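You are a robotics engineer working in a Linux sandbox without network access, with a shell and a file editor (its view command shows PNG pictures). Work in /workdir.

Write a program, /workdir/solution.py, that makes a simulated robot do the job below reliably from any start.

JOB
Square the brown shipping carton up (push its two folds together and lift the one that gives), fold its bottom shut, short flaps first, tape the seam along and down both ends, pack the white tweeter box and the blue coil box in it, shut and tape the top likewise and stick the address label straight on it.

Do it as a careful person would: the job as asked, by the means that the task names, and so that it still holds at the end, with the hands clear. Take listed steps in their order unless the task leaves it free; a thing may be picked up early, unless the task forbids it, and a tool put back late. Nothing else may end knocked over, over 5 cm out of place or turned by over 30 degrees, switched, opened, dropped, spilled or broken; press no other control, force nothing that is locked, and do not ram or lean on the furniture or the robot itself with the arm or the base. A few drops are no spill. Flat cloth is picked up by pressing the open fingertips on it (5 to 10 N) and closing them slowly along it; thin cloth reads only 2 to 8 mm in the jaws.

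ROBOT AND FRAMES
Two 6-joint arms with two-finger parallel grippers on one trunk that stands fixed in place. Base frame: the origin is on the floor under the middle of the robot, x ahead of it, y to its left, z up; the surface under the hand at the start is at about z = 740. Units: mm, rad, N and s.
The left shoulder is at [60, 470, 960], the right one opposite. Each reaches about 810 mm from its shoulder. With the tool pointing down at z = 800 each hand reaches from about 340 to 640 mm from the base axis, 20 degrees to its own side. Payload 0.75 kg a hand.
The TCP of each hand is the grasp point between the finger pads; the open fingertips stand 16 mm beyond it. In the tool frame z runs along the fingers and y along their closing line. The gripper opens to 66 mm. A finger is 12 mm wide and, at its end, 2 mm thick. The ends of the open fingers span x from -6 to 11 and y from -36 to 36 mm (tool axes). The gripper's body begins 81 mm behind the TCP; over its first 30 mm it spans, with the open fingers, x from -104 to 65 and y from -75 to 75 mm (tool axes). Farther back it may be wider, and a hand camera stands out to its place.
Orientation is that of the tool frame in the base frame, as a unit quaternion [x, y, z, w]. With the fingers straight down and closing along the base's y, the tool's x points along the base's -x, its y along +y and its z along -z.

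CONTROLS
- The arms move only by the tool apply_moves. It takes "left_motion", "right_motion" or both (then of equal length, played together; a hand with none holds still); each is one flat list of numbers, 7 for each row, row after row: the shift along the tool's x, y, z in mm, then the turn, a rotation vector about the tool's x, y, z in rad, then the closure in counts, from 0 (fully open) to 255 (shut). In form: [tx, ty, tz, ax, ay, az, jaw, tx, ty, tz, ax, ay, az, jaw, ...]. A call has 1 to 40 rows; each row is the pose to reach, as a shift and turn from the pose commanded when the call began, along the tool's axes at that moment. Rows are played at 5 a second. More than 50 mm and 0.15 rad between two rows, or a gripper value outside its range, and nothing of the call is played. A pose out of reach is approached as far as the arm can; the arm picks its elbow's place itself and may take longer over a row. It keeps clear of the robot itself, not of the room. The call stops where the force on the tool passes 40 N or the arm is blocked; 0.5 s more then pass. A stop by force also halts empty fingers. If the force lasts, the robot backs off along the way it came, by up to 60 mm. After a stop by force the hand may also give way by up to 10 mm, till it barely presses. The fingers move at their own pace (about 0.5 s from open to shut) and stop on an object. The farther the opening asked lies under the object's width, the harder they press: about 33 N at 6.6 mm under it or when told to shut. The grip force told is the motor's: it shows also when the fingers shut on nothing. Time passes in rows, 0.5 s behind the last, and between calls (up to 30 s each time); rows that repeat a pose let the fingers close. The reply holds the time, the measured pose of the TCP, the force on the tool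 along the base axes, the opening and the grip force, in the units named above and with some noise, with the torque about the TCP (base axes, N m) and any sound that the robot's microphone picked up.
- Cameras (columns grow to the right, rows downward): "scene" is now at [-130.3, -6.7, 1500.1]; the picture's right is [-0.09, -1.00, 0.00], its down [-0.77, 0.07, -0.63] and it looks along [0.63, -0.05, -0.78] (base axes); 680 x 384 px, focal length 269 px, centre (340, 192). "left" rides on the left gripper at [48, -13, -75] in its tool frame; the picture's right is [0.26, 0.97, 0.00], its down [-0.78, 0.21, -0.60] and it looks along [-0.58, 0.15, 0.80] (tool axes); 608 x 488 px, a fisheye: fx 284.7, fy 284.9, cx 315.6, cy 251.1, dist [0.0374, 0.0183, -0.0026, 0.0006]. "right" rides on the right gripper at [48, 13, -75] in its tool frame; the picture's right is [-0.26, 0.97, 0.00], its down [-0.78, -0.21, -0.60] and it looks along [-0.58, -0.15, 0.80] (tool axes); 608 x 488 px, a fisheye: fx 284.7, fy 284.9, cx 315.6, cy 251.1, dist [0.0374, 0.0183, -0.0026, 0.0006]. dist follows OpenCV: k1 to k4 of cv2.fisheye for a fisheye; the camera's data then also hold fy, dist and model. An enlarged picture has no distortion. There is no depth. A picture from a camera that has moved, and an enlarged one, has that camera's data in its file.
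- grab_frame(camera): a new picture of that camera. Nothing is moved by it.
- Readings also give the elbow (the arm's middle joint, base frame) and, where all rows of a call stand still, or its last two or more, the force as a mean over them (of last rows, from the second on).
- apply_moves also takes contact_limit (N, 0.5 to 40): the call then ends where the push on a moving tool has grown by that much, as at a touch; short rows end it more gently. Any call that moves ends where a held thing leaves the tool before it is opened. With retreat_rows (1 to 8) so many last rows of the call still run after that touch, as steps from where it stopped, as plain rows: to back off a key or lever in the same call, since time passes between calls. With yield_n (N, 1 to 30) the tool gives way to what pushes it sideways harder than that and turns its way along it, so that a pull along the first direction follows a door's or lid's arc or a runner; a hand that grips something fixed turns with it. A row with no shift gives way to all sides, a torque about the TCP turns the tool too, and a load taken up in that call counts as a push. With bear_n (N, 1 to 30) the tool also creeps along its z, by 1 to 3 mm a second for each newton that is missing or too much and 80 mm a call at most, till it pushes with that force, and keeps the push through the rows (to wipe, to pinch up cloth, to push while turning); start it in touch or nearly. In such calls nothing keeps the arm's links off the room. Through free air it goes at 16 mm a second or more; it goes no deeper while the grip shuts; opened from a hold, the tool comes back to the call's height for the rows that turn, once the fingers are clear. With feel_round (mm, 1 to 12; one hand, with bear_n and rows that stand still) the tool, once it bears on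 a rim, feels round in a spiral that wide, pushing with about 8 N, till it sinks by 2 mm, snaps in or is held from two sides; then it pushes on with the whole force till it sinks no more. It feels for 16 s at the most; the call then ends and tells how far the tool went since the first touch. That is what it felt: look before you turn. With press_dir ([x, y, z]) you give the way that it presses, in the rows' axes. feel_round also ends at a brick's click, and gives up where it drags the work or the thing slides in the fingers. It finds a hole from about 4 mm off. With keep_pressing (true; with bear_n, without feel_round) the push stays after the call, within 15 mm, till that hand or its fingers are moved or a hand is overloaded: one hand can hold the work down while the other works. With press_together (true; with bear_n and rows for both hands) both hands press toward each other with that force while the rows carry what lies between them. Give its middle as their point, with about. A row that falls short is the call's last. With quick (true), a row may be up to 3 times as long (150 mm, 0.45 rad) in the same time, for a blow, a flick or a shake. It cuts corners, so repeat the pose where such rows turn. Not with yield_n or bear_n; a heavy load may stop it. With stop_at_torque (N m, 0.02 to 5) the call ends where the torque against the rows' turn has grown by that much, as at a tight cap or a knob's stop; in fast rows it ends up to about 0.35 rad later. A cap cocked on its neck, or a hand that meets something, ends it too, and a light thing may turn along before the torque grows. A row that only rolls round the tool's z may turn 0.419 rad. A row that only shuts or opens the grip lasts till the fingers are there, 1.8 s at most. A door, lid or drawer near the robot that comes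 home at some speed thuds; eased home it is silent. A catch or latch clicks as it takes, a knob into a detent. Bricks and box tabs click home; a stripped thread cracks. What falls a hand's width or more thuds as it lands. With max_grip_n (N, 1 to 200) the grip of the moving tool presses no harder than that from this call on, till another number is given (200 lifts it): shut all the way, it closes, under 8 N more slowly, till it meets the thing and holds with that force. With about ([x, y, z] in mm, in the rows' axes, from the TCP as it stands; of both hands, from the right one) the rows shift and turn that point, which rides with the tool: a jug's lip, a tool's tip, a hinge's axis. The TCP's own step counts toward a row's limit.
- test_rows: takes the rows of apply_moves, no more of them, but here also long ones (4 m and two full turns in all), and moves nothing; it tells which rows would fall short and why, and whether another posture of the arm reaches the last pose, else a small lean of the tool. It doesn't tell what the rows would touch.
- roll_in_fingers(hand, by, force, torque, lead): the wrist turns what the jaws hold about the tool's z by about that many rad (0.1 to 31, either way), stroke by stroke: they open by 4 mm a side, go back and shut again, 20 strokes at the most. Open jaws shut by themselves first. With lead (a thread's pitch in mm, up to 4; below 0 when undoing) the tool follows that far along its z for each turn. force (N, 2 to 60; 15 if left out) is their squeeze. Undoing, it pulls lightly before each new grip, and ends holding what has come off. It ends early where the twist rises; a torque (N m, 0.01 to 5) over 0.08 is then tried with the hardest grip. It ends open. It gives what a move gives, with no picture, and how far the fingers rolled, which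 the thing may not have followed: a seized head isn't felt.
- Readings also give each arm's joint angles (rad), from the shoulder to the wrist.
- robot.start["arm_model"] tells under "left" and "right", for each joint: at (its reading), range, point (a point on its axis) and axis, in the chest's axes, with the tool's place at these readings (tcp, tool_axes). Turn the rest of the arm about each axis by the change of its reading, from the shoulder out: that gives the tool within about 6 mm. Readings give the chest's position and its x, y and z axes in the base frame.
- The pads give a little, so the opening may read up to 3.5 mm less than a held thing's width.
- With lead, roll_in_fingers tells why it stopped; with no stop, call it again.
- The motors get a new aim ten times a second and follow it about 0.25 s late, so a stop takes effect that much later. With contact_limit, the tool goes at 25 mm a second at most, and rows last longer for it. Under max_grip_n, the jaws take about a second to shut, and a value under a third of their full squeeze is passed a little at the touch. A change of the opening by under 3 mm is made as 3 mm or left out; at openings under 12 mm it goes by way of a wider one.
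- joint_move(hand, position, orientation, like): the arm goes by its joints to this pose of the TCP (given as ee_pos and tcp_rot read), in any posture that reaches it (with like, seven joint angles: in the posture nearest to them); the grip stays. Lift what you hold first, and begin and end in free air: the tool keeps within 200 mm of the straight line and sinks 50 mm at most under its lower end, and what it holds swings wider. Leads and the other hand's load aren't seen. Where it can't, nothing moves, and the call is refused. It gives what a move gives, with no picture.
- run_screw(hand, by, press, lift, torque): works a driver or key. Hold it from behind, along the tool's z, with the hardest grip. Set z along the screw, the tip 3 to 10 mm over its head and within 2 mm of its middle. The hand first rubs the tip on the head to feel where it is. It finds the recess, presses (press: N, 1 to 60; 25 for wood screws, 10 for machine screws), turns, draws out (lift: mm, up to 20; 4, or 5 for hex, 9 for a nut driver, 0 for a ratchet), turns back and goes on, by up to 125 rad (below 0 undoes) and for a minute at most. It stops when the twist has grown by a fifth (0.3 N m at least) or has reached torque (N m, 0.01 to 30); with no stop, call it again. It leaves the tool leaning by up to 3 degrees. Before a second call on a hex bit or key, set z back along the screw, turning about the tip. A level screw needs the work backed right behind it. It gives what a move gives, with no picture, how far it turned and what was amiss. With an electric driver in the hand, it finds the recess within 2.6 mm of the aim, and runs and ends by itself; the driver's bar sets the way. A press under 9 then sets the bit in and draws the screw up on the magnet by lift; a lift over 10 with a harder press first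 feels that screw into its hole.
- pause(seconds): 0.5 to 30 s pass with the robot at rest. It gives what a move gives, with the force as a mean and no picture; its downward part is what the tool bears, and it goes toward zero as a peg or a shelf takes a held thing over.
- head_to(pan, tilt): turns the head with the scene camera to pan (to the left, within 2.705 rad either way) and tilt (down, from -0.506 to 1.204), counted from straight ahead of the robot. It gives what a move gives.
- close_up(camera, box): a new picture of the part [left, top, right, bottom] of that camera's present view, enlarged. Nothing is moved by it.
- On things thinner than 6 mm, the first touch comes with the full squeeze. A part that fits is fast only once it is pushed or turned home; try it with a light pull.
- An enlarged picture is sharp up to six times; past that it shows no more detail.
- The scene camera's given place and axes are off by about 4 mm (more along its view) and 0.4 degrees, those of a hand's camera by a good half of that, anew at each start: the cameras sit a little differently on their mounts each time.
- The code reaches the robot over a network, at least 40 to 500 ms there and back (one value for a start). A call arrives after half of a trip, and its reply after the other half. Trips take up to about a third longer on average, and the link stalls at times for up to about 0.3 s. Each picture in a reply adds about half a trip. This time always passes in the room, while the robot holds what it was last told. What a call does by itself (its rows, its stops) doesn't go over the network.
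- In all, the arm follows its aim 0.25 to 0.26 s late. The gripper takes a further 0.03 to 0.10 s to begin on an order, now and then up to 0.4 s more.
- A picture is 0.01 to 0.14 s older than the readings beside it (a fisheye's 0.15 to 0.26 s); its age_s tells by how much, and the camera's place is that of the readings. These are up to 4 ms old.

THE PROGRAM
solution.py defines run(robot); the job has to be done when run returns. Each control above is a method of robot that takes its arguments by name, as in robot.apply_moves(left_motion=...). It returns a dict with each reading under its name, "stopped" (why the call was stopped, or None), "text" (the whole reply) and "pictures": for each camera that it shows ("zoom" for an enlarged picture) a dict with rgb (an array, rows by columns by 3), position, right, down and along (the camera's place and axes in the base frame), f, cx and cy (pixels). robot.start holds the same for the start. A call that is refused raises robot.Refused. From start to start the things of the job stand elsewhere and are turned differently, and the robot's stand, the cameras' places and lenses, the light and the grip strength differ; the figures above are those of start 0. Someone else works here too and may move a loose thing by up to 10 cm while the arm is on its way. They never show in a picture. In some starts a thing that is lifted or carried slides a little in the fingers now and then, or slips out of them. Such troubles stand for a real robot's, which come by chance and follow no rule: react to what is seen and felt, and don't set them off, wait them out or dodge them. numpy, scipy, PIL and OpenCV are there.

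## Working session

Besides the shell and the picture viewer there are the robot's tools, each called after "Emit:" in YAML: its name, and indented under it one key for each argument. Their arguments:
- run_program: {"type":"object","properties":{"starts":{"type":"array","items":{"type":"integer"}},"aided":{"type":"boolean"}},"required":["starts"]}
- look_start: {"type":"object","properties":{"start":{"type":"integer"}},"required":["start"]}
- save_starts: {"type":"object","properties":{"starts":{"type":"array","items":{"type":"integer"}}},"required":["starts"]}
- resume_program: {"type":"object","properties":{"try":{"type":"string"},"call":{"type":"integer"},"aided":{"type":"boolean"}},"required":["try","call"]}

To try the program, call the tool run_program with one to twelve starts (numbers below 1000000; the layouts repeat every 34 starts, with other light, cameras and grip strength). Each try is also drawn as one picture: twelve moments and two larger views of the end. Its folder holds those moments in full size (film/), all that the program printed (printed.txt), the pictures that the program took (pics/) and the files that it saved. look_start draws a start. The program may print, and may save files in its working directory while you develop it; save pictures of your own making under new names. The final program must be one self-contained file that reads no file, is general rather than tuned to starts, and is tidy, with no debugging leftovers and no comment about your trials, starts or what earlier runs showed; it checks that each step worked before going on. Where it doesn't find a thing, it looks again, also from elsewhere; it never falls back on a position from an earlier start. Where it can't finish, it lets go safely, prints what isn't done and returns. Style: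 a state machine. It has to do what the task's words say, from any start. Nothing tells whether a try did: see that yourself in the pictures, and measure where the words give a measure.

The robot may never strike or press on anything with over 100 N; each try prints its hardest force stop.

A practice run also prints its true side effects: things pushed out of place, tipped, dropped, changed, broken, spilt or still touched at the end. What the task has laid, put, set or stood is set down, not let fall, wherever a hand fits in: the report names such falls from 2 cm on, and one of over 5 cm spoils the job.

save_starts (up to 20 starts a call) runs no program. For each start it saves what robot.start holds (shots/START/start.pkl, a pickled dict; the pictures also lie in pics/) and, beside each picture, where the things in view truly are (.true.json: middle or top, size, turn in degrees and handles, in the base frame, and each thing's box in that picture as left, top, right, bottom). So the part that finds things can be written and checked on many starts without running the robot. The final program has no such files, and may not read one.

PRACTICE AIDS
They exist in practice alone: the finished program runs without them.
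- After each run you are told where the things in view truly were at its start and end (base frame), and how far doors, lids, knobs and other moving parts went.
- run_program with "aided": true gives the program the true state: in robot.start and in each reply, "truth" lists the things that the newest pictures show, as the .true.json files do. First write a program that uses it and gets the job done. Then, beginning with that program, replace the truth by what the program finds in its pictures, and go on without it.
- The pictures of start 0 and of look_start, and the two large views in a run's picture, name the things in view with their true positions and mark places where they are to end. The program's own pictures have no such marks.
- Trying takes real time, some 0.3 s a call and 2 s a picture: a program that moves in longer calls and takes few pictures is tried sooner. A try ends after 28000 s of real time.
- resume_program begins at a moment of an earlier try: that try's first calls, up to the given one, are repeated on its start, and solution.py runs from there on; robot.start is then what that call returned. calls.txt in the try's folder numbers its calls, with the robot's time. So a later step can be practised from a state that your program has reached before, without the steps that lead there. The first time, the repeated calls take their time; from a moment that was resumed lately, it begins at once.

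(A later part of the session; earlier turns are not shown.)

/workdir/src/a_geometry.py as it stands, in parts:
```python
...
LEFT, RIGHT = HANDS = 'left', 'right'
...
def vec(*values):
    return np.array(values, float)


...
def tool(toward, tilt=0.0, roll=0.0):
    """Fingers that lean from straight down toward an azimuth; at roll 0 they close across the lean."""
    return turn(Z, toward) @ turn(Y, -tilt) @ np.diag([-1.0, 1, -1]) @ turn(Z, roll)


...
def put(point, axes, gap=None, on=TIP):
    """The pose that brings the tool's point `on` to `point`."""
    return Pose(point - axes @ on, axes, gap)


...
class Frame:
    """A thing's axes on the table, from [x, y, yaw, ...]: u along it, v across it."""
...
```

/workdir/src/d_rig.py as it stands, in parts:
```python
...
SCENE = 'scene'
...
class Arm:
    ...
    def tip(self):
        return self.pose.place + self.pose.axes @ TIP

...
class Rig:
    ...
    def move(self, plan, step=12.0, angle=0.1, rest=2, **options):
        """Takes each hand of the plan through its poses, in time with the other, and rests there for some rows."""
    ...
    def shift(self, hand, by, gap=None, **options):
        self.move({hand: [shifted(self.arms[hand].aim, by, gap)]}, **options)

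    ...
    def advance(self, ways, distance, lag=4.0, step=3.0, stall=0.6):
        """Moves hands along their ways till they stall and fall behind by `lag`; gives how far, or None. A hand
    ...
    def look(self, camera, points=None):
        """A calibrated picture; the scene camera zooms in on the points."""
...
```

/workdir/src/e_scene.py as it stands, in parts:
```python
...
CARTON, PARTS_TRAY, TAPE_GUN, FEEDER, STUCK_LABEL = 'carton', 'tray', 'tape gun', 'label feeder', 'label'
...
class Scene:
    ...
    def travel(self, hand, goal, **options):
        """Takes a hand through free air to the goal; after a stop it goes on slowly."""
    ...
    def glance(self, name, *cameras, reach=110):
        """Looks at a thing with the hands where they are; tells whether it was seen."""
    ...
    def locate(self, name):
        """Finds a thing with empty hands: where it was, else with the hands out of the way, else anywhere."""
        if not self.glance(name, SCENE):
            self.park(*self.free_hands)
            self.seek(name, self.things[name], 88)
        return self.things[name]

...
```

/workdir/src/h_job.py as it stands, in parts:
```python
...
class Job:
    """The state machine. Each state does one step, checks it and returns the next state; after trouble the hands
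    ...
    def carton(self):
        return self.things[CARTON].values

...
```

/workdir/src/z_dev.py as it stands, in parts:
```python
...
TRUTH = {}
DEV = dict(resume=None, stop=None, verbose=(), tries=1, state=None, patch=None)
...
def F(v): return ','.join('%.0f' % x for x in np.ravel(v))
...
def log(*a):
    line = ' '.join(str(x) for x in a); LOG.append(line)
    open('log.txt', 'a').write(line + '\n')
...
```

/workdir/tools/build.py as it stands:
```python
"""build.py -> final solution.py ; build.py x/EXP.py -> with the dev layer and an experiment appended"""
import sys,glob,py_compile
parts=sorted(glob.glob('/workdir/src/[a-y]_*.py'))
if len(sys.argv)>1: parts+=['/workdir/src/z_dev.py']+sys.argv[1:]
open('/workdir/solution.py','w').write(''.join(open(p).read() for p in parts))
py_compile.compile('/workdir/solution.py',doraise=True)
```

```bash
cd /workdir; cat src/e_scene.py; cat src/z_dev.py
```

```text
# ---------------------------------------------------------------- the scene

CARTON, PARTS_TRAY, TAPE_GUN, FEEDER, STUCK_LABEL = 'carton', 'tray', 'tape gun', 'label feeder', 'label'
WORKPLACE = vec(440, -280, TABLE)
TABLE_TOP = Solid(WORKPLACE - Z * 50, np.eye(3), block(1000, 1400, 100), None)
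ROBOT_BODY = Solid(PLATFORM - vec(300, 0, 30), np.eye(3), block(600, 1200, 60), None)
PARK = {LEFT: Pose(vec(240, 230, 1040), tool(-50), OPEN), RIGHT: Pose(vec(300, -740, 1060), tool(0), OPEN)}
OVERHEAD = {LEFT: Pose(vec(310, -40, 1020), tool(-60, 50, 180), OPEN), RIGHT: Pose(vec(380, -400, 1060), tool(20, 45, 180), OPEN)}
# Place, azimuth, tilt and roll of varied postures in which the hand cameras see the table.
POSTURES = {LEFT: [(250, 70, 940, -80, 40, 0), (360, 40, 950, -120, 40, 0), (290, 60, 920, -40, 40, 180),
                   (340, -30, 920, 10, 20, 180), (310, -30, 920, 0, 40, 0), (270, -120, 930, -90, 50, 180),
                   (420, -140, 920, -80, 50, 180)],
            RIGHT: [(270, -600, 920, 120, 30, 0), (270, -590, 900, 40, 50, 0), (350, -580, 930, 40, 40, 180),
                    (400, -180, 950, 70, 50, 180), (340, -20, 950, -10, 0, 0), (370, -70, 920, -10, 50, 180),
                    (290, -180, 920, -20, 50, 180)]}


class Thing:
    """A model, its values as last seen or expected, and how far those beyond x, y and yaw may be off."""

    def __init__(self, model, values, spread=()):
        self.model, self.values, self.spread = model, vec(*values), vec(12, 12, 6, *spread)

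    @property
    def solids(self):
        return self.model(self.values)

    @property
    def corners(self):
        return np.vstack([corners(solid) for solid in self.solids])

    @property
    def place(self):
        return at(self.values, TABLE)

    @property
    def yaw(self):
        return self.values[2]


def taped(picture, line, across):
    """Whether tape covers both sides of a line on the carton: it is of a warmer colour than the card beside it."""
    def warmth(aside):
        return sample(picture, 'warm', project(picture, np.array(line) + across * aside))

    return all((warmth(side * 10) - np.minimum(warmth(-50), warmth(50)) > 0.22).mean() > 0.8 for side in (-1, 1))


def gripper(pose):
    """The gripper as solids."""
    parts = [((-6, 0, -130), block(68, 152, 116)), ((-78, 0, -112), block(76, 44, 46))]
    for side, pad in ((-1, -pose.gap / 2), (1, pose.gap / 2)):
        parts += [((0, pad + side * 8, -14), block(24, 16, 56)), ((0, pad + side * 17, -56), block(56, 26, 32))]
    return [Solid(pose.place + pose.axes @ vec(*offset), pose.axes, shape, None) for offset, shape in parts]


def raised(hand, pose, z, inward):
    """The pose lifted till its lowest point is at z, and drawn in: by so much, or as far as the arm's reach asks."""
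    lift = max(z - hull(pose)[:, 2].min(), 0)
    w = wrist(hand, pose) + Z * lift
    if lift:
        inward = max(inward, norm(w[:2]) - np.sqrt(582 ** 2 - w[2] ** 2))
    return shifted(pose, Z * lift - unit(at(w, 0)) * inward)


def route(hand, start, goal, obstacles):
    """Poses from start to goal: up as far as needed, across by the joints, and down."""
    best = (-np.inf, None)
    ends = [(pose.place, clearance(hull(pose), obstacles)) for pose in (start, goal)]
    for (out, back), z in itertools.product(((0, 0), (70, 0), (0, 70)), (0, 830, 870, 910, 950, 990, 1030, 1070)):
        a, b = raised(hand, start, z, out), raised(hand, goal._replace(gap=start.gap), z, back)
        qa, qb = inverse(hand, a), inverse(hand, b)
        n = int(np.abs((qb - qa) * vec(2.5, 2.5, 2, 1, 1, 1)).max() / 0.11) + 1
        path = [between(start, a, k / 4) for k in range(1, 4) if norm(a.place - start.place) > 1]
        path += [forward(hand, qa + (qb - qa) * k / n)._replace(gap=start.gap) for k in range(n + 1)]
        path += [between(b, goal, k / 4) for k in range(1, 5)]
        spare = min(min(clearance(hull(pose), obstacles) - min(28, *(c + 0.2 * norm(pose.place - p) for p, c in ends)),
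                        room(hand, pose) * 5) for pose in path)
        best = max(best, (spare, path), key=lambda rated: rated[0])
        if spare > -3:
            break
    check(best[0] > -14, f'there is no free way for the {hand} hand')
    return best[1]


class Scene:
    """The things on the table, the looks that find them, and the hands' ways between them."""

    def __init__(self, rig):
        self.rig, self.things = rig, {}
        self.front, self.left, self.back = 220.0, 180.0, 590.0
        self.free_hands = HANDS

    def solids(self, *but):
        return [solid for name, thing in self.things.items() if name not in but for solid in thing.solids]

    def obstacles(self, *but):
        """The things, and what stands behind the work."""
        return self.solids(*but) + [Solid(vec(self.back + 100, -340, 880), np.eye(3), block(200, 460, 280), None)]

    def travel(self, hand, goal, **options):
        """Takes a hand through free air to the goal; after a stop it goes on slowly."""
        arm, other = self.rig.arms[hand], self.rig.arms[HANDS[hand == LEFT]]
        for step in (40, 15, 15):
            arm.trim[:] = 0
            path = route(hand, arm.aim, goal, [TABLE_TOP, *self.obstacles(), *gripper(other.aim)])
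            with contextlib.suppress(Stopped):
                self.rig.move({hand: path}, step, 0.13, **options)
                if norm(arm.lag) < 15:
                    arm.play += arm.shortfall()[0] * [[0.08], [0.2]]
                    return
                self.rig.take_over(hand)
        raise Trouble(f'the {hand} hand is held up on its way')

    def park(self, *hands):
        for hand in hands:
            arm = self.rig.arms[hand]
            if norm(arm.aim.place - PARK[hand].place) > 1:
                self.travel(hand, PARK[hand]._replace(gap=arm.aim.gap))

    def in_front(self, thing):
        """What may hide the thing."""
        return ([ROBOT_BODY] + [solid for other in self.things.values() if other is not thing for solid in other.solids]
                + [solid for arm in self.rig.arms.values() for solid in gripper(arm.pose._replace(gap=arm.gap))])

    def match(self, thing, pictures, reach, turns):
        """The thing's best fit: at its last place, or where its colours show near there."""
        others, guesses = self.in_front(thing), [thing.values]
        if reach:
            guesses.append(search(pictures[0], thing.model, thing.values, reach, turns, others))
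        fits = [fit(lambda values: (thing.model(values), pictures), guess, thing.spread, others) for guess in guesses]
        return max(fits, key=lambda found: found.count * found.share)

    def glance(self, name, *cameras, reach=110):
        """Looks at a thing with the hands where they are; tells whether it was seen."""
        thing = self.things[name]
        found = self.match(thing, [self.rig.look(camera, thing.corners) for camera in cameras], reach, range(-30, 31, 6))
        seen = found.share > 0.55 and found.count >= 20
        if seen:
            thing.values = np.r_[found.values[:4], np.minimum(found.values[4:], 90)]      # no flap goes past level
        return seen

    def locate(self, name):
        """Finds a thing with empty hands: where it was, else with the hands out of the way, else anywhere."""
        if not self.glance(name, SCENE):
            self.park(*self.free_hands)
            self.seek(name, self.things[name], 88)
        return self.things[name]

    def measure(self, hand, held, solids_at):
        """Where a held thing is from the pose that the hand aims at, as the scene camera and the right one see it."""
        aim, errors = self.rig.arms[hand].aim, self.rig.arms[RIGHT].errors

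        def moved(values):
            return Pose(values[:3] + matrix(values[3:6]) @ held.place, matrix(values[3:6]) @ held.axes)

        def solids(values):
            return solids_at(aim.place + aim.axes @ moved(values).place, aim.axes @ moved(values).axes)

        def model(values):
            return solids(values), [far, corrected(near, errors + np.pad(values[6:], (0, 7)))]

        far, near = self.rig.look(SCENE, skeleton(solids(np.zeros(6)))), self.rig.look(RIGHT)
        found = fit(model, np.zeros(11), [8] * 3 + [0.12] * 3 + [0.006] * 5, self.in_front(None), (40, 25, 14, 8, 5, 4))
        check(found.share > 0.35 and found.count >= 20, f'the {hand} hand has lost what it held')
        return moved(found.values)

    def reach_for(self, name, planner):
        """Takes the hands to the start of the plan for a thing, and follows the thing if it is moved meanwhile."""
        thing = self.locate(name)
        for _ in range(4):
            plan, before = planner(thing.values), thing.values
            for hand, poses in plan.items():
                self.travel(hand, poses[0], rest=4)
            if not self.glance(name, SCENE, *plan):
                self.park(*self.free_hands)
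                self.locate(name)
            elif apart(thing.values, before) < 12:
                return offset(plan, dict.fromkeys(plan, at(thing.values - before, 0)))
        raise Trouble(f'the {name} does not stay in its place')

    def seek(self, name, thing, turns=180):
        """Looks for a thing all over the table: with the scene camera, then from above with the hand cameras."""
        self.things[name], last = thing, thing.values
        for camera in (SCENE, *self.free_hands):
            if camera != SCENE:
                self.travel(camera, OVERHEAD[camera])
            picture = self.rig.look(camera)
            if camera != SCENE:
                self.park(camera)
            for middle, reach in ((last, 160), (WORKPLACE, 480)):
                thing.values = search(picture, thing.model, [*middle[:2], *last[2:]], reach, range(-turns, turns, 8),
                                      self.in_front(thing))
                if self.glance(name, SCENE, reach=25):
                    return
                thing.values = last
        raise Trouble(f'the {name} cannot be found')

    def survey(self):
        """Finds the job's things and the table's edges."""
        self.seek('blue', Thing(functools.partial(box, 'blue'), (WORKPLACE[0] - 80, 0, 0)))
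        self.seek('white', Thing(functools.partial(box, 'white'), self.things['blue'].values))
        self.seek(PARTS_TRAY, Thing(tray, (self.things['blue'].values + self.things['white'].values) / 2))
        self.seek(CARTON, Thing(flat_carton, (*WORKPLACE[:2], 0)))
        self.face_carton()
        self.seek(TAPE_GUN, Thing(lying_gun, self.things[CARTON].place * vec(1, 1, 0) - Y * 320))
        self.seek(FEEDER, Thing(feeder, self.things[PARTS_TRAY].place * vec(1, 1, 0) + X * 150), 80)
        self.find_edges()

    def face_carton(self):
        """The flat carton's outline is the same either way round; the slots between its flaps tell the way."""
        carton = self.things[CARTON]
        picture = self.rig.look(SCENE, carton.corners)
        grid = np.stack(np.meshgrid(np.arange(-60.0, 61), np.r_[-115:-65:4, 65:115:4], [12.0], indexing='ij'), -1)
        pixels = project(picture, carton.place + grid.reshape(-1, 3) @ turn(Z, carton.yaw).T)
        light = sample(picture, 'light', pixels).reshape(grid.shape[:2]).mean(1)
        if light[85:106].min() - light[70:].mean() < light[15:36].min() - light[:51].mean():
            carton.values[2] += 180
        carton.values[2] = wrap(carton.yaw + 90) - 90

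    def find_edges(self):
        """How far the table's top shows toward the robot and to the left, and how far the things reach back."""
        half, cell = 130, 5
        plain = from_above(self.rig.look(SCENE), 'white', WORKPLACE, half, cell) > 0.5
        x, y = (WORKPLACE[:2] + np.arange(-half, half + 1)[:, None] * cell).T
        self.front = x[(x < 400) & (plain[:, (-760 < y) & (y < 60)].mean(1) < 0.15)].max(initial=200) + cell
        self.left = y[(y > 40) & (plain[(self.front < x) & (x < 620)].mean(0) < 0.15)].min(initial=200) - cell
        self.back = max(self.back, self.things[CARTON].corners[:, 0].max())

    def calibrate(self):
        """Fits the things' places, the joints' offsets and the cameras' mounts to pictures from many postures."""
        things, pictures = list(self.things.values()), []
        for hand in HANDS:
            for posture in POSTURES[hand]:
                self.travel(hand, Pose(vec(*posture[:3]), tool(*posture[3:]), OPEN), rest=6)
                pictures.append(self.rig.look(hand))
            self.park(hand)
        pictures += [self.rig.look(SCENE, self.things[name].corners) for name in (CARTON, PARTS_TRAY, TAPE_GUN, FEEDER)]

        postures = sum(picture['camera'] in HANDS for picture in pictures)
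        parts = np.cumsum([36, 3 * len(things)])

        def model(values):
            errors, places, play = np.split(values, parts)
            errors = dict(zip((*HANDS, SCENE), errors.reshape(3, 12)))
            play = np.pad(play.reshape(-1, 5), ((0, len(pictures) - postures), (0, 7)))
            return ([solid for thing, own in zip(things, places.reshape(-1, 3)) for solid in thing.model(own)],
                    [corrected(picture, errors[picture['camera']] + own) for picture, own in zip(pictures, play)])

        arm = np.r_[np.radians([0.7, 0.7, 0.7, 2, 1.5, 2.5]), [2.5] * 3, [0.0045] * 3]
        head = np.r_[[1e-6] * 6, [4] * 3, [0.005] * 3]
        found = fit(model, np.r_[np.zeros(36), np.ravel([thing.values for thing in things]), np.zeros(5 * postures)],
                    np.r_[arm, arm, head, [12, 12, 3] * len(things), [0.002] * 5 * postures], (), (30, 20, 12, 8, 5, 4))
        check(found.share > 0.6, 'the pictures do not agree')
        for hand, errors in zip(HANDS, found.values[:24].reshape(2, 12)):
            self.rig.arms[hand].recalibrate(errors)
        self.rig.head_errors = found.values[24:36]
        for thing, values in zip(things, found.values[36:parts[1]].reshape(-1, 3)):
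            thing.values = values


# ---------------------------------------------------------------- development layer
import pickle, time, io, types, os
np.set_printoptions(precision=0, suppress=True, linewidth=200)
TRUTH = {}
DEV = dict(resume=None, stop=None, verbose=(), tries=1, state=None, patch=None)
G = globals()
def slim(p): return {**p, 'maps': {}}
def F(v): return ','.join('%.0f' % x for x in np.ravel(v))
LOG = []
def log(*a):
    line = ' '.join(str(x) for x in a); LOG.append(line)
    open('log.txt', 'a').write(line + '\n')
_call = Rig.call
def _counted(self, control, **kw):
    r = _call(self, control, **kw)
    self.calls = getattr(self, 'calls', 0) + 1
    self.last = {k: v for k, v in r.items() if k.endswith('force') or k == 'clock'}
    if r.get('truth'):
        for t in r['truth']: TRUTH[t['name'].replace('brown shipping carton', 'C').strip()] = t
    return r
Rig.call = _counted
class _P(pickle.Pickler):
    def persistent_id(s, o):
        if o is s.robot: return 'ROBOT'
        if isinstance(o, (type, types.FunctionType)) and G.get(getattr(o, '__name__', '')) is o: return o.__name__
class _U(pickle.Unpickler):
    def persistent_load(s, k): return s.robot if k == 'ROBOT' else G[k]
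def save(job, name):
    if job.rig.view: job.rig.view = slim(job.rig.view)
    with open(name, 'wb') as f: p = _P(f); p.robot = job.rig.robot; p.dump(job)
def load(robot, name):
    with open(name, 'rb') as f: u = _U(f); u.robot = robot; return u.load()
def truth_line():
    T = TRUTH; s = ' '.join('%s%s=%.0f' % (k.split()[1][0], k.split()[2][0], t['now']) for k, t in sorted(T.items()) if 'now' in t and k[0] == 'C' and abs(t['now']) > 1.5)
    if 'C' in T: s += ' C %s y%.0f t%.0f' % (F(T['C']['centre']), T['C']['yaw'], T['C']['tilt'])
    if 'C inside' in T: s += ' I %s' % F(T['C inside']['top'])
    return s
_move = Rig.move
def peek(rig):
    TRUTH.clear(); c = JOB[0].things[CARTON]; rig.look(SCENE, c.corners + Z * 20); log('     T', rig.calls, truth_line())
JOB = []
def _logged_move(self, plan, *a, **k):
    n = len(next(iter(plan.values())))
    if JOB[0].entering in DEV.get('trace', ()) and n > 1 and not a and type(self.robot).__name__ != 'Mock':
        for i in range(n): _logged_move(self, part(plan, i, i + 1), **k); peek(self)
        return
    try: _move(self, plan, *a, **k)
    except Trouble as e: log('  !', self.calls, str(e)[:110]); raise
    finally:
        if not getattr(self, 'quiet', 0):
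            log('  m', self.calls, *['%s %s lag %s g%.0f F%s' % (h[0], F(self.arms[h].pose.place + self.arms[h].pose.axes @ TIP), F(self.arms[h].lag), self.arms[h].gap, F(self.last.get(h + '_ft_force', 0))) for h in plan])
Rig.move = _logged_move
_advance = Rig.advance
def _logged_advance(self, ways, *a, **k):
    self.quiet = 1
    try: r = _advance(self, ways, *a, **k)
    finally: self.quiet = 0
    log('  adv', self.calls, r, *['%s %s lag %s' % (h[0], F(self.arms[h].pose.place + self.arms[h].pose.axes @ TIP), F(self.arms[h].lag)) for h in ways])
    return r
Rig.advance = _logged_advance
_match = Scene.match
def _logged_match(self, thing, pictures, *a):
    f = _match(self, thing, pictures, *a); name = [k for k, t in self.things.items() if t is thing]
    log('  see', self.rig.calls, name[0][:6] if name else '', F(f.values), '%.2f/%d' % (f.share, f.count), truth_line() if name == [CARTON] else ''); TRUTH.clear()
    save_fit(self, thing, pictures, f)
    return f
def save_fit(self, thing, pictures, f):
    with open('fit%d.pkl' % self.rig.calls, 'wb') as o:
        p = _P(o); p.robot = self.rig.robot; p.dump((thing, [{**slim(q), 'rgb': cv2.imencode('.png', q['rgb'])[1]} for q in pictures], self.in_front(thing), f))
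Scene.match = _logged_match
_measure = Scene.measure
def _logged_measure(self, hand, held, solids_at):
    G['fit'] = (lambda *a, **k: FITS.append((a, _fit(*a, **k))) or FITS[-1][1])
    try: held = _measure(self, hand, held, solids_at); return held
    finally:
        G['fit'] = _fit; aim, h = self.rig.arms[hand].aim, held; A = aim.axes @ h.axes; r = aim.place + aim.axes @ h.place; (a, f) = FITS.pop()
        s = '  %s %d %.2f/%d in %s at %s lean %.0f side %.0f' % (solids_at.__name__, self.rig.calls, f.share, f.count, F(h.place), F(r), np.degrees(np.arccos(-A[2, 0])), np.degrees(np.arcsin(A[2, 2 if hand == RIGHT else 1])))
        g = TRUTH.get('red tape gun') if hand == RIGHT else None
        if g: s += ' err %s' % F(r + A @ vec(-141.5, 50.5, 0) - g['centre'])
        if hand == LEFT: g = TRUTH.get('address label', {}); s += ' az %.1f T %s %s %s' % (wrap(azimuth(A[:, 1]), 180), g.get('centre'), g.get('yaw'), g.get('tilt'))
        log(s); solids, pics = a[0](f.values)
        with open('held%d.pkl' % self.rig.calls, 'wb') as o:
            p = _P(o); p.robot = self.rig.robot; p.dump((solids, [{**slim(q), 'rgb': cv2.imencode('.png', q['rgb'])[1]} for q in pics], a[3], f))
_fit, FITS = fit, []
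Scene.measure = _logged_measure
class Halt(BaseException): pass
def _wrap(name):
    f = getattr(Job, name)
    @functools.wraps(f)
    def state(self):
        self.entered = getattr(self, 'entered', 0) + 1
        key = '%s%s' % (name, '' if self.on_flaps else '2'); n = self.rig.calls = getattr(self.rig, 'calls', 0)
        self.entering = name; save(self, 'm%d.pkl' % n)
        log('STATE', key, n, 't=%.0f' % getattr(self.rig, 'last', {}).get('clock', 0)); print(key, n, end=' | ')
        if DEV['stop'] and key in DEV['stop'] and self.entered > self.first: raise Halt
        return f(self)
    setattr(Job, name, state)
def states():
    import re
    return [k for k in 'survey make_room lay_out push_open overbend stand_up fold_short fold_long hold_flaps take_gun tape check_tape lay_over pack take_label lay_label press_label tidy_up'.split() + DEV.get('more', []) if hasattr(Job, k)]
def mock_up(robot):
    V, edges = pickle.load(open('/workdir/scratch/layouts.pkl', 'rb'))[robot.number]
    M = {CARTON: flat_carton, PARTS_TRAY: tray, 'white': functools.partial(box, 'white'), 'blue': functools.partial(box, 'blue'), TAPE_GUN: lying_gun, FEEDER: feeder}
    def survey(self): self.things.update({k: Thing(m, V[k]) for k, m in M.items()}); self.front, self.left, self.back = edges
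    def soft(ok, what):
        if not ok and any(w in what for w in ('no room', 'reach', 'cannot follow', 'free way', 'come to its')): raise Trouble(what)
    Scene.survey = survey; Scene.calibrate = lambda s: None; Scene.glance = lambda s, *a, **k: True; G['check'] = soft
    def adv(self, ways, distance, *a, **k):
        d = min(14, distance) if distance < 60 else 40
        self.move({h: [shifted(self.arms[h].aim, w * d)] for h, w in ways.items()}); return d
    Rig.advance = adv; Scene.measure = lambda s, hand, held, m: held; G['save'] = lambda *a: None
    for k, v in DEV.get('mock', {}).items(): setattr(Job, k, v)
_wrapped = []
def run(robot):
    G['TRIES'] = DEV['tries']
    if os.path.exists('log.txt'): os.remove('log.txt')
    if not _wrapped: _wrapped.extend(_wrap(k) for k in states())
    if (type(robot).__name__ == 'Mock'): mock_up(robot)
    if DEV['resume'] and not (type(robot).__name__ == 'Mock'):
        job = load(robot, '/workdir/runs/' + DEV['resume'] + '.pkl'); job.entered -= 1
        for arm in job.arms.values():
            arm.read(robot.start)
            if not hasattr(arm, 'play'): arm.play, arm.trim = vec((0.12, 1.1, 0.38, 0.1, 0.2, 0.18), (0, -0.5, -0.1, 0, -0.1, 0)), np.zeros((2, 6))
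        if not hasattr(job, 'done'): job.done = set()
        state = getattr(job, DEV['state'] or job.entering)
    else: job = Job(robot); state = job.survey
    JOB[:] = [job]
    job.first = getattr(job, 'entered', 0) + 1
    if DEV['patch']: DEV['patch'](job)
    try: job.run(state)
    except Halt: pass
    print('calls', job.rig.calls)
```

```bash
cd /workdir; for s in 1 2 5 12; do echo "== $s"; grep -v '^ *$' runs/102_start$s/log.txt | head -34 | cut -c1-220; done; ls runs/102_start2
```

```text
== 1
STATE survey 0 t=0
  m 3 l 239,234,1034 lag -1,4,10 g66 F6,-11,5
  m 4 r 296,-742,1046 lag -4,-2,2 g66 F-8,10,-4
  see 8 blue 341,-87,-73 0.82/49 
  see 10 white 316,1,-77 0.95/55 
  see 12 tray 327,-43,-255 0.92/70 
  see 14 carton 455,-307,-167 0.61/106  C 382,-320,742 y16 t0 I 394,-363,818
  see 17 tape g 393,-684,-0 0.72/43 
  see 19 label  488,66,-2 1.00/46 
  m 21 l 249,61,941 lag -3,1,13 g66 F3,-0,6
  m 23 l 353,33,950 lag -2,2,13 g66 F-11,10,-2
  m 25 l 299,52,921 lag 1,-1,12 g66 F6,-14,-3
  m 27 l 344,-31,919 lag -2,-2,14 g66 F-6,16,-1
  m 30 l 319,-31,920 lag -1,-1,12 g66 F5,-22,-1
  m 33 l 270,-132,929 lag -0,-0,9 g66 F6,-14,-5
  m 35 l 422,-152,917 lag -0,-0,7 g66 F-16,19,0
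  m 37 l 239,231,1027 lag -1,1,3 g66 F6,-11,4
  m 38 r 265,-592,909 lag -1,1,2 g66 F0,-2,5
  m 40 r 278,-580,891 lag -1,2,1 g66 F4,-10,-6
  m 43 r 357,-573,921 lag -1,0,3 g66 F2,-3,-8
  m 45 r 401,-167,939 lag -3,2,-0 g66 F-7,-6,3
  m 47 r 339,-21,933 lag -1,-0,-1 g66 F-10,-18,-4
  m 50 r 381,-72,909 lag -1,0,-1 g66 F5,16,-4
  m 52 r 301,-184,911 lag -0,-0,1 g66 F4,11,-6
  m 55 r 299,-743,1047 lag -1,-3,3 g66 F3,-1,-7
  see 60 tray 328,-42,-255 0.97/74 
STATE make_room 60 t=0
  see 61 tray 328,-42,-255 0.97/74 
  see 62 tray 328,-42,-255 0.97/74 
  m 63 l 306,43,835 lag 3,-3,5 g17 F-2,5,2
  see 65 tray 328,-42,-255 0.98/103 
  m 66 l 304,43,770 lag 0,-3,5 g17 F3,-3,5
  m 67 l 303,44,766 lag -1,-1,1 g17 F-3,5,3
  m 68 l 302,46,763 lag -2,0,-2 g17 F3,-3,4
== 2
STATE survey 0 t=0
  m 3 l 239,232,1031 lag -1,3,7 g66 F5,-8,4
  m 4 r 296,-742,1040 lag -4,-2,-4 g66 F-8,10,-5
  see 8 blue 466,87,80 0.83/50 
  see 10 white 444,-1,75 0.91/53 
  see 12 tray 454,44,-103 1.00/59 
  see 14 carton 486,-363,-83 0.81/151  C 478,-288,742 y-83 t0 I 434,-293,818
  see 17 tape g 421,-625,-12 0.72/47 
  see 19 label  606,-29,-13 1.00/46 
  m 21 l 252,60,938 lag -0,0,10 g66 F3,-0,6
  m 23 l 355,30,945 lag -0,-1,7 g66 F-13,10,-1
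  m 25 l 298,52,916 lag -1,-1,8 g66 F5,-10,-3
  m 27 l 344,-31,912 lag -1,-2,7 g66 F-9,23,-3
  m 30 l 319,-32,917 lag -1,-2,9 g66 F5,-19,-2
  m 33 l 270,-132,924 lag -0,-0,4 g66 F6,-15,-4
  m 35 l 422,-150,912 lag -0,2,2 g66 F-12,17,-0
  m 37 l 239,230,1026 lag -1,0,2 g66 F7,-11,3
  m 38 r 263,-594,907 lag -3,-1,1 g66 F0,-1,4
  m 40 r 277,-581,889 lag -2,1,-1 g66 F4,-10,-6
  m 43 r 356,-574,919 lag -2,-1,1 g66 F1,-3,-7
  m 45 r 400,-169,943 lag -4,-1,4 g66 F-9,-7,2
  m 47 r 336,-20,935 lag -4,0,1 g66 F-11,-20,-4
  m 50 r 379,-72,912 lag -4,0,3 g66 F5,13,-5
  m 52 r 298,-186,911 lag -4,-1,1 g66 F4,12,-7
  m 55 r 302,-744,1045 lag 2,-4,1 g66 F3,-3,-5
  see 60 tray 457,45,-103 0.90/56 
STATE make_room 60 t=0
  see 61 tray 457,45,-103 0.77/51 
  see 62 tray 456,46,-103 1.00/58 
  m 63 l 476,131,829 lag -1,-3,-1 g17 F-4,3,3
  see 65 tray 455,46,-103 0.91/88 
  m 66 l 475,133,765 lag -1,-1,-0 g17 F6,-2,6
  m 67 l 475,132,764 lag -2,-2,-2 g17 F-3,2,4
  m 68 l 475,135,764 lag -1,0,-1 g17 F10,-6,-6
== 5
STATE survey 0 t=0
  m 3 l 237,232,1032 lag -4,2,8 g66 F8,-9,5
  m 4 r 296,-742,1043 lag -5,-2,-1 g66 F2,-0,-7
  see 8 blue 437,14,-84 1.00/60 
  see 10 white 431,104,-88 0.93/54 
  see 12 tray 432,58,-266 1.00/61 
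  see 14 carton 515,-286,-53 0.85/173  C 470,-226,742 y-53 t0 I 434,-253,818
  see 17 tape g 490,-667,-2 0.83/49 
  see 19 label  582,92,-28 1.00/46 
  m 21 l 249,58,938 lag -3,-1,10 g66 F1,-3,6
  m 23 l 354,32,949 lag -1,1,11 g66 F-13,10,-2
  m 25 l 300,53,917 lag 2,-0,9 g66 F5,-13,-3
  m 27 l 346,-29,915 lag 1,-0,10 g66 F-8,22,-4
  m 30 l 321,-31,918 lag 1,-0,10 g66 F4,-19,-2
  m 33 l 271,-133,927 lag 0,-1,7 g66 F7,-13,-5
  m 35 l 422,-152,918 lag -1,-0,8 g66 F-15,20,-0
  m 37 l 239,230,1027 lag -1,0,3 g66 F8,-11,2
  m 38 r 265,-593,908 lag -1,0,2 g66 F0,-0,5
  m 40 r 279,-579,892 lag -0,3,2 g66 F5,-10,-5
  m 43 r 357,-572,922 lag -1,1,4 g66 F-1,-3,-7
  m 45 r 402,-167,945 lag -3,1,5 g66 F-10,-7,2
  m 47 r 338,-18,936 lag -2,2,2 g66 F-4,-8,0
  m 50 r 380,-70,915 lag -2,2,5 g66 F5,13,-4
  m 52 r 301,-183,913 lag -1,1,3 g66 F4,12,-5
  m 55 r 299,-743,1042 lag -1,-4,-2 g66 F0,1,-9
  see 60 tray 437,55,-267 1.00/61 
STATE make_room 60 t=0
  see 61 tray 438,55,-267 1.00/61 
  see 62 tray 438,55,-267 0.98/60 
  m 63 l 433,144,831 lag 1,-1,1 g17 F-9,7,3
  see 65 tray 439,55,-267 0.98/88 
  m 66 l 434,144,765 lag -0,-2,0 g17 F3,-1,5
  m 67 l 433,143,766 lag -1,-3,1 g17 F12,-8,-6
  m 68 l 434,144,766 lag -1,-1,1 g17 F10,-7,-6
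== 12
STATE survey 0 t=0
  m 3 l 240,235,1033 lag -1,6,9 g66 F6,-9,4
  m 4 r 296,-742,1041 lag -4,-3,-3 g66 F-8,10,-6
  see 8 blue 331,57,93 1.00/60 
  see 10 white 331,-33,88 0.80/39 
  see 12 tray 331,12,-90 0.79/60 
  see 14 carton 389,-299,85 0.75/135  C 379,-369,742 y85 t0 I 424,-372,818
  see 17 tape g 291,-736,19 0.77/44 
  see 19 label  467,36,7 1.00/46 
  m 21 l 249,61,939 lag -3,1,11 g66 F1,-0,6
  m 23 l 352,29,951 lag -3,-1,13 g66 F-12,9,-2
  m 25 l 297,52,920 lag -1,-1,12 g66 F5,-12,-2
  m 27 l 347,-30,916 lag 1,-1,11 g66 F-9,21,-4
  m 30 l 320,-31,920 lag -0,-0,12 g66 F4,-19,-2
  m 33 l 269,-135,930 lag -1,-2,10 g66 F7,-12,-4
  m 35 l 418,-152,916 lag -4,-0,6 g66 F-6,6,3
  m 37 l 240,232,1027 lag 0,2,3 g66 F7,-10,4
  m 38 r 265,-593,906 lag -1,0,-1 g66 F-0,-1,6
  m 40 r 276,-580,890 lag -3,2,-0 g66 F3,-8,-7
  m 43 r 358,-574,920 lag -0,-0,2 g66 F0,-3,-7
  m 45 r 400,-168,940 lag -4,0,0 g66 F-6,-6,1
  m 47 r 337,-20,933 lag -3,0,-1 g66 F-9,-17,-2
  m 50 r 379,-72,909 lag -4,0,-1 g66 F6,17,-4
  m 52 r 300,-184,911 lag -2,0,1 g66 F5,12,-6
  m 55 r 303,-742,1043 lag 3,-2,-1 g66 F1,-1,-9
  see 60 tray 331,19,-89 0.76/58 
STATE make_room 60 t=0
  see 61 tray 331,19,-89 0.75/57 
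  see 62 tray 331,19,-89 0.75/57 
  m 63 l 330,106,832 lag -0,-4,2 g17 F-8,8,2
  see 65 tray 330,19,-89 0.99/91 
  m 66 l 330,107,768 lag 1,-4,3 g17 F2,-0,6
  m 67 l 329,107,766 lag -1,-3,1 g17 F2,-1,4
  m 68 l 326,109,765 lag -3,-1,-0 g17 F2,-1,3
calls.txt
film
film.png
fit10.pkl
fit107.pkl
fit108.pkl
fit111.pkl
fit12.pkl
fit121.pkl
fit122.pkl
fit125.pkl
fit135.pkl
fit136.pkl
fit139.pkl
fit14.pkl
fit149.pkl
fit150.pkl
fit153.pkl
fit163.pkl
fit164.pkl
fit167.pkl
fit17.pkl
fit178.pkl
fit179.pkl
fit182.pkl
fit19.pkl
fit192.pkl
fit193.pkl
fit196.pkl
fit205.pkl
fit206.pkl
fit209.pkl
fit219.pkl
fit220.pkl
fit223.pkl
fit233.pkl
fit234.pkl
fit237.pkl
fit247.pkl
fit248.pkl
fit251.pkl
fit261.pkl
fit262.pkl
fit265.pkl
fit274.pkl
fit275.pkl
fit278.pkl
fit287.pkl
fit288.pkl
fit291.pkl
fit301.pkl
fit302.pkl
fit305.pkl
fit314.pkl
fit315.pkl
fit318.pkl
fit60.pkl
fit61.pkl
fit62.pkl
fit65.pkl
fit76.pkl
fit77.pkl
fit78.pkl
fit79.pkl
fit8.pkl
fit80.pkl
fit83.pkl
fit93.pkl
fit94.pkl
fit97.pkl
log.txt
m0.pkl
m162.pkl
m246.pkl
m60.pkl
m78.pkl
pics
printed.txt
solution.py
```

```bash
cd /workdir; for s in 1 2 5 12; do echo "== $s"; sed -n '/STATE lay_out/,$p' runs/102_start$s/log.txt | grep -v '^ *$' | head -32 | cut -c1-170; done
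```

```text
== 1
STATE lay_out 92 t=0
  see 93 carton 454,-301,16 0.89/198  C 382,-320,742 y16 t0 I 394,-363,818
  see 94 carton 453,-301,16 0.84/187  C 382,-320,742 y16 t0 I 394,-363,818
  m 95 r 458,-305,825 lag 5,-4,-5 g0 F-3,-1,3
  see 97 carton 454,-301,17 0.91/227 bw=178 lw=2 C 382,-320,742 y16 t0 I 394,-363,818
  m 98 r 456,-306,758 lag 2,-6,-4 g0 F2,1,6
  adv 100 6.0 r 455,-306,753 lag 2,-5,-3
  m 101 r 436,-257,753 lag 5,-7,-3 g0 F10,1,-5
  m 102 r 433,-252,828 lag 3,-2,-6 g0 F-1,1,-9
  see 103 carton 443,-266,15 0.90/172 bw=178 lw=2 C 371,-285,742 y15 t0 I 383,-328,818
  see 104 carton 446,-266,15 0.87/161 bw=178 lw=2 C 371,-285,742 y15 t0 I 383,-328,818
  m 105 r 449,-265,825 lag 2,1,-5 g0 F-11,-2,3
  see 107 carton 445,-265,16 0.85/205 bw=178 lw=2 C 371,-285,742 y15 t0 I 383,-328,818
  m 108 r 447,-269,758 lag 2,-3,-4 g0 F2,0,6
  adv 111 9.0 r 448,-268,753 lag 3,-3,-0
  m 112 r 438,-256,754 lag 9,-7,1 g0 F13,1,-3
  m 113 r 430,-252,823 lag 1,-2,-7 g0 F-0,1,-10
  see 114 carton 433,-254,16 0.85/148 bw=178 lw=2 C 362,-272,742 y15 t0 I 374,-315,818
  see 115 carton 437,-253,16 0.89/157 bw=178 lw=2 C 362,-272,742 y15 t0 I 374,-315,818
  m 116 l 333,-182,818 lag -1,1,-12 g0 F-7,20,4
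  m 117 r 485,-284,824 lag 2,0,-6 g0 F-12,-2,2
  see 120 carton 436,-253,16 0.86/210 bw=178 lw=2 C 362,-272,742 y15 t0 I 374,-315,818
  m 121 l 332,-183,752 lag -1,0,-10 g0 F-7,23,6 r 482,-287,759 lag 0,-2,-3 g0 F1,-0,6
  adv 125 12.0 l 333,-186,751 lag -0,-3,1
  adv 128 9.0 r 482,-287,753 lag -0,-3,0
  m 129 l 307,-161,751 lag 0,-3,1 g0 F3,-9,-0 r 345,-339,753 lag 6,-3,0 g0 F12,1,-6
  m 130 l 307,-156,813 lag -1,2,-15 g0 F-0,2,-8 r 337,-339,826 lag -1,-3,-5 g0 F0,1,-11
  see 131 carton 374,-267,-5 1.00/79 bw=178 lw=2 C 302,-260,742 y-5 t0 I 298,-304,819
  see 132 carton 374,-267,-4 1.00/78 bw=178 lw=2 C 302,-260,742 y-5 t0 I 298,-304,819
  m 133 l 302,-168,830 lag 0,-2,0 g0 F-6,19,2
  m 134 r 408,-317,829 lag 1,-4,-1 g0 F-10,-2,2
  see 137 carton 375,-267,-4 0.90/154 bw=178 lw=2 C 302,-260,742 y-5 t0 I 298,-304,819
== 2
STATE lay_out 78 t=0
  see 79 carton 490,-366,-83 0.83/153  C 478,-288,742 y-83 t0 I 434,-293,818
  see 80 carton 490,-362,-83 0.84/154  C 478,-288,742 y-83 t0 I 434,-293,818
  m 81 r 488,-363,831 lag -1,-1,1 g0 F2,-1,5
  see 83 carton 490,-366,-83 0.84/179 bw=178 lw=2 C 478,-288,742 y-83 t0 I 434,-293,818
  m 84 r 489,-364,764 lag -1,2,2 g0 F3,1,5
  adv 90 18.0 r 489,-363,750 lag -1,3,6
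  m 91 r 455,-306,751 lag 4,-2,7 g0 F13,0,-5
  m 92 r 451,-304,825 lag 0,-0,3 g0 F-1,-1,-10
  see 93 carton 470,-324,-84 0.81/128 bw=178 lw=2 C 461,-246,742 y-84 t0 I 417,-250,818
  see 94 carton 470,-324,-84 0.80/127 bw=178 lw=2 C 461,-246,742 y-84 t0 I 417,-250,818
  m 95 r 468,-321,831 lag -2,3,1 g0 F-12,-1,1
  see 97 carton 471,-324,-84 0.83/176 bw=178 lw=2 C 461,-246,742 y-84 t0 I 417,-250,818
  m 98 r 471,-322,763 lag 1,2,1 g0 F2,0,6
  adv 104 18.0 r 470,-321,750 lag -0,2,6
  m 105 r 456,-302,751 lag 5,-2,7 g0 F13,-0,-5
  m 106 r 450,-301,825 lag -0,-1,3 g0 F5,0,-8
  see 107 carton 461,-308,-85 0.74/123 bw=178 lw=2 C 452,-229,742 y-84 t0 I 407,-234,818
  see 108 carton 461,-308,-85 0.77/121 bw=178 lw=2 C 452,-229,742 y-84 t0 I 407,-234,818
  m 109 r 461,-305,834 lag -0,2,4 g0 F-11,-1,0
  see 111 carton 461,-308,-85 0.80/170 bw=178 lw=2 C 452,-229,742 y-84 t0 I 407,-234,818
  m 112 r 460,-306,763 lag -1,2,0 g0 F1,0,6
  adv 118 18.0 r 461,-305,751 lag 0,2,7
  m 119 r 456,-302,751 lag 6,-2,7 g0 F14,-0,-5
  m 120 r 453,-301,826 lag 3,-1,4 g0 F-2,-0,-10
  see 121 carton 460,-304,-85 0.77/124 bw=178 lw=2 C 451,-226,742 y-85 t0 I 406,-230,818
  see 122 carton 460,-304,-85 0.77/123 bw=178 lw=2 C 451,-226,742 y-85 t0 I 406,-230,818
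  m 123 r 461,-301,835 lag 0,3,5 g0 F-11,-1,0
  see 125 carton 460,-304,-85 0.79/166 bw=178 lw=2 C 451,-226,742 y-85 t0 I 406,-230,818
  m 126 r 460,-302,763 lag 0,2,1 g0 F4,1,5
  adv 132 18.0 r 459,-302,750 lag -1,2,6
  m 133 r 455,-301,751 lag 5,-1,7 g0 F13,1,-5
== 5
STATE lay_out 77 t=0
  see 78 carton 515,-291,-54 0.84/171  C 470,-226,742 y-53 t0 I 434,-253,818
  see 79 carton 515,-291,-54 0.83/169  C 470,-226,742 y-53 t0 I 434,-253,818
  m 80 r 516,-291,834 lag 1,-1,4 g0 F-5,-1,3
  see 82 carton 516,-292,-54 0.84/205 bw=178 lw=2 C 470,-226,742 y-53 t0 I 434,-253,818
  m 83 r 516,-290,767 lag 1,2,5 g0 F5,-0,6
  adv 89 18.0 r 516,-290,754 lag 1,2,10
  m 90 r 457,-282,754 lag 6,-1,10 g0 F16,2,-4
  m 91 r 451,-281,828 lag 1,-0,6 g0 F-0,0,-10
  see 92 carton 492,-289,-54 0.80/137 bw=178 lw=2 C 445,-222,742 y-53 t0 I 409,-248,818
  see 93 carton 492,-289,-54 0.80/136 bw=178 lw=2 C 445,-222,742 y-53 t0 I 409,-248,818
  m 94 l 401,-161,832 lag 3,-1,2 g0 F-11,20,3
  m 95 r 503,-300,835 lag -1,5,5 g0 F-14,-2,1
  see 98 carton 489,-286,-54 0.84/206 bw=178 lw=2 C 445,-222,742 y-53 t0 I 409,-248,818
  m 99 l 397,-157,763 lag 1,-1,1 g0 F1,-1,4 r 502,-304,765 lag 1,-2,3 g0 F0,-1,5
  adv 106 21.0 l 398,-160,750 lag 3,-3,8
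  adv 110 12.0 r 501,-303,755 lag -0,-2,5
  m 111 l 419,-145,749 lag -1,-6,8 g0 F-8,10,7 r 451,-313,755 lag 0,3,5 g0 F14,4,-9
  m 112 l 419,-139,818 lag -0,-0,-1 g0 F12,-19,-6 r 450,-315,832 lag -0,1,4 g0 F-3,1,-10
  see 113 carton 492,-285,-57 0.82/85 bw=178 lw=2 C 451,-219,742 y-56 t0 I 414,-244,818
  see 114 carton 495,-290,-57 0.85/101 bw=178 lw=2 C 451,-219,742 y-56 t0 I 414,-244,818
  m 115 l 409,-153,831 lag 2,2,1 g0 F-13,21,1
  m 116 r 505,-303,833 lag -1,3,3 g0 F-14,-2,2
  see 119 carton 493,-285,-57 0.88/227 bw=178 lw=2 C 451,-219,742 y-56 t0 I 414,-244,818
  m 120 l 406,-152,761 lag 1,-1,-1 g0 F-1,2,5 r 505,-304,764 lag 1,-2,2 g0 F4,-1,5
  adv 128 24.0 l 407,-156,750 lag 2,-4,11
  adv 133 15.0 r 503,-302,754 lag -1,-0,7
  m 134 l 419,-145,749 lag -1,-7,11 g0 F-16,20,10 r 454,-313,754 lag 2,2,7 g0 F14,3,-7
  m 135 l 420,-138,817 lag 0,-0,1 g0 F9,-16,-7 r 452,-315,830 lag 0,-0,5 g0 F3,0,-8
  see 136 carton 487,-287,-61 0.84/102 bw=178 lw=2 C 452,-220,742 y-60 t0 I 413,-242,818
  see 137 carton 490,-294,-61 0.85/104 bw=178 lw=2 C 452,-220,742 y-60 t0 I 413,-242,818
  m 138 l 414,-153,831 lag 1,1,1 g0 F-11,20,2
== 12
STATE lay_out 78 t=0
  see 79 carton 389,-294,86 0.75/135  C 379,-369,742 y85 t0 I 424,-372,818
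  see 80 carton 389,-294,86 0.75/135  C 379,-369,742 y85 t0 I 424,-372,818
  m 81 l 307,-129,832 lag 0,-1,2 g0 F-5,16,2
  m 82 r 387,-292,830 lag 0,-3,-0 g0 F3,-0,4
  see 85 carton 390,-294,86 0.90/181 bw=178 lw=2 rw=2 C 379,-369,742 y85 t0 I 424,-372,818
  m 86 l 307,-127,764 lag 0,-0,2 g0 F-2,7,6 r 388,-289,764 lag 1,-1,2 g0 F3,-1,6
  adv 94 24.0 l 307,-134,748 lag 1,-6,10
  adv 99 15.0 r 386,-288,754 lag -1,-0,7
  m 100 l 310,-130,749 lag 1,-6,10 g0 F-7,19,8 r 340,-303,754 lag 10,0,7 g0 F15,3,-4
  m 101 l 309,-125,819 lag 0,-1,2 g0 F-1,3,-9 r 332,-303,829 lag 3,0,4 g0 F-1,0,-11
  see 102 carton 362,-309,75 0.91/60 bw=178 lw=2 C 338,-381,742 y75 t0 I 381,-393,819
  see 103 carton 362,-309,75 0.90/60 bw=178 lw=2 C 338,-381,742 y75 t0 I 381,-393,819
  m 104 l 309,-130,833 lag -3,-1,3 g0 F-1,0,-7
  m 105 r 360,-300,833 lag -1,3,3 g0 F-12,-2,2
  see 108 carton 363,-308,75 0.90/147 bw=178 lw=2 C 338,-381,742 y75 t0 I 381,-393,819
  m 109 l 313,-133,766 lag 1,-4,4 g0 F1,-3,5 r 360,-301,763 lag -0,2,1 g0 F-0,1,7
  adv 117 24.0 l 314,-135,749 lag 1,-6,11
  adv 121 12.0 r 363,-301,754 lag 2,2,4
  m 122 l 422,-117,748 lag -5,-6,10 g0 F-15,20,8 r 359,-276,754 lag 6,-2,4 g0 F-8,-7,12
  m 123 l 423,-112,817 lag -4,-2,1 g0 F3,-6,-7 r 355,-275,833 lag 2,-1,5 g0 F-1,0,-11
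  see 124 carton 355,-292,49 0.92/145 bw=178 lw=2 C 301,-350,742 y48 t0 I 334,-379,819
  see 125 carton 356,-292,49 0.81/113 bw=178 lw=2 I 334,-379,819
  m 126 l 336,-169,829 lag -1,0,-1 g0 F2,-5,3
  m 127 r 364,-344,833 lag -1,3,3 g0 F13,3,-6
  see 130 carton 356,-291,49 0.88/178 bw=178 lw=2 I 334,-379,819
  m 131 l 335,-169,761 lag -1,-0,-1 g0 F-8,23,4 r 365,-346,763 lag 0,-0,1 g0 F-2,0,6
  adv 139 24.0 l 338,-174,751 lag 1,-5,13
  adv 145 18.0 r 369,-345,752 lag 4,1,8
  m 146 l 392,-151,754 lag -1,-8,15 g0 F-14,22,10 r 314,-300,753 lag 12,-2,9 g0 F13,-3,3
  m 147 l 393,-145,824 lag -0,-3,8 g0 F8,-16,-6 r 304,-298,823 lag 2,-1,1 g0 F-2,1,-11
  see 148 carton 328,-258,14 1.00/68 bw=178 lw=2 I 264,-319,818
```

```bash
cd /workdir; grep -n "def tool" -A14 src/a_geometry.py; grep -n "def flush" -A12 src/a_geometry.py; grep -n "def put" -A6 src/a_geometry.py; grep -n "^def \|^class " src/a_geometry.py | tr '\n' ' ' | cut -c1-1800; cat > x/a.py <<'E'
def exp(self):
    self.scene.locate(CARTON)
    sign = 1
    for tilt, roll, gap, lag in ((0, 90, 0, 3), (0, 90, 66, 3), (12, 90, 0, 3), (25, 90, 0, 3), (25, 90, 0, 0.5), (40, 90, 0, 3), (52, 90, 0, 3), (25, 90, 12, 3), (12, 0, 66, 3), (0, 90, 20, 0.5)):
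        c = self.carton.copy(); f = Frame(c)
        pose = lambda d, up: put(f(0, 0, up) + d, tool(70, tilt, roll), gap)
        self.scene.travel(RIGHT, pose(0, 60)); self.rig.move({RIGHT: [pose(0, 20)]})
        depth = self.rig.advance({RIGHT: -Z}, 30, lag=lag, step=2)
        log('CONF', tilt, roll, gap, lag, depth)
        a = self.arms[RIGHT]
        def tr():
            TRUTH.clear(); self.rig.look(SCENE, self.things[CARTON].corners + Z * 20); t = TRUTH.get('C'); return (np.r_[t['centre'][:2], t['yaw']] if t else np.full(3, np.nan)), a.tip.copy()
        p = tr()
        for d in (vec(-50, 0, 0), vec(0, -50, 0), vec(50, 50, 0)):
            self.rig.shift(RIGHT, d, step=8)
            q = tr(); log('   R hand', F(q[1] - p[1]), 'carton', F(q[0] - p[0]), 'lag', F(a.lag)); p = q
        self.rig.shift(RIGHT, Z * 60); self.scene.glance(CARTON, SCENE)
Job.exp = exp
DEV.update(resume='102_start1/m92', state='exp')
E
python3 tools/build.py x/a.py; head -3 runs/102_start1/calls.txt; sed -n '90,94p' runs/102_start1/calls.txt | cut -c1-150
```

```text
87:def tool(toward, tilt=0.0, roll=0.0):
88-    """Fingers that lean from straight down toward an azimuth; at roll 0 they close across the lean."""
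89-    return turn(Z, toward) @ turn(Y, -tilt) @ np.diag([-1.0, 1, -1]) @ turn(Z, roll)
90-
91-
92-def flush(toward, tilt, wall):
93-    """A leaning tool, rolled so that the edges of its fingertips lie along the wall with the normal `wall`."""
94-    axes = tool(toward, tilt)
95-    edge = unit(np.cross(axes[:, 2], wall))
96-    return np.stack([edge, np.cross(axes[:, 2], edge), axes[:, 2]], 1)
97-
98-
99-Pose = namedtuple('Pose', 'place axes gap', defaults=[None])
100-OPEN = 66.0
101-TIP = vec(0, 0, 16)
92:def flush(toward, tilt, wall):
93-    """A leaning tool, rolled so that the edges of its fingertips lie along the wall with the normal `wall`."""
94-    axes = tool(toward, tilt)
95-    edge = unit(np.cross(axes[:, 2], wall))
96-    return np.stack([edge, np.cross(axes[:, 2], edge), axes[:, 2]], 1)
97-
98-
99-Pose = namedtuple('Pose', 'place axes gap', defaults=[None])
100-OPEN = 66.0
101-TIP = vec(0, 0, 16)
102-
103-
104-def put(point, axes, gap=None, on=TIP):
104:def put(point, axes, gap=None, on=TIP):
105-    """The pose that brings the tool's point `on` to `point`."""
106-    return Pose(point - axes @ on, axes, gap)
107-
108-
109-def shifted(pose, by, gap=None):
110-    return Pose(pose.place + by, pose.axes, pose.gap if gap is None else gap)
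25:class Trouble(Exception): 29:def check(condition, complaint): 34:def vec(*values): 38:def norm(v): 42:def unit(v): 46:def at(point, z): 51:def matrix(rotvec): 55:def rotvec(rotation): 59:def turn(axis, angle): 63:def sin(angle): 67:def cos(angle): 71:def heading(angle): 75:def azimuth(v): 79:def wrap(angle, period=360): 83:def ramp(x, low, high): 87:def tool(toward, tilt=0.0, roll=0.0): 92:def flush(toward, tilt, wall): 104:def put(point, axes, gap=None, on=TIP): 109:def shifted(pose, by, gap=None): 113:def between(a, b, share): 117:class Frame: 128:def apart(a, b): 133:def steps(a, b, length, angle): 154:def about_z(a): 159:def about_y(a): 164:def forward(hand, q): 172:def wrist(hand, pose): 176:def inverse(hand, pose): 189:def hull(pose): 195:def room(hand, pose): 203:def filled(poses): 212:def ease(plan): 222:def best(options, rating, enough=8.0): 232:def choose(options, rating, what, enough=8.0): 238:def least(ratings): 
1 1.2 s joint_move
2 2.2 s joint_move
3 8.6 s apply_moves
90 217.5 s close_up
91 217.9 s close_up
92 218.3 s close_up
93 218.7 s close_up
94 235.2 s close_up
```

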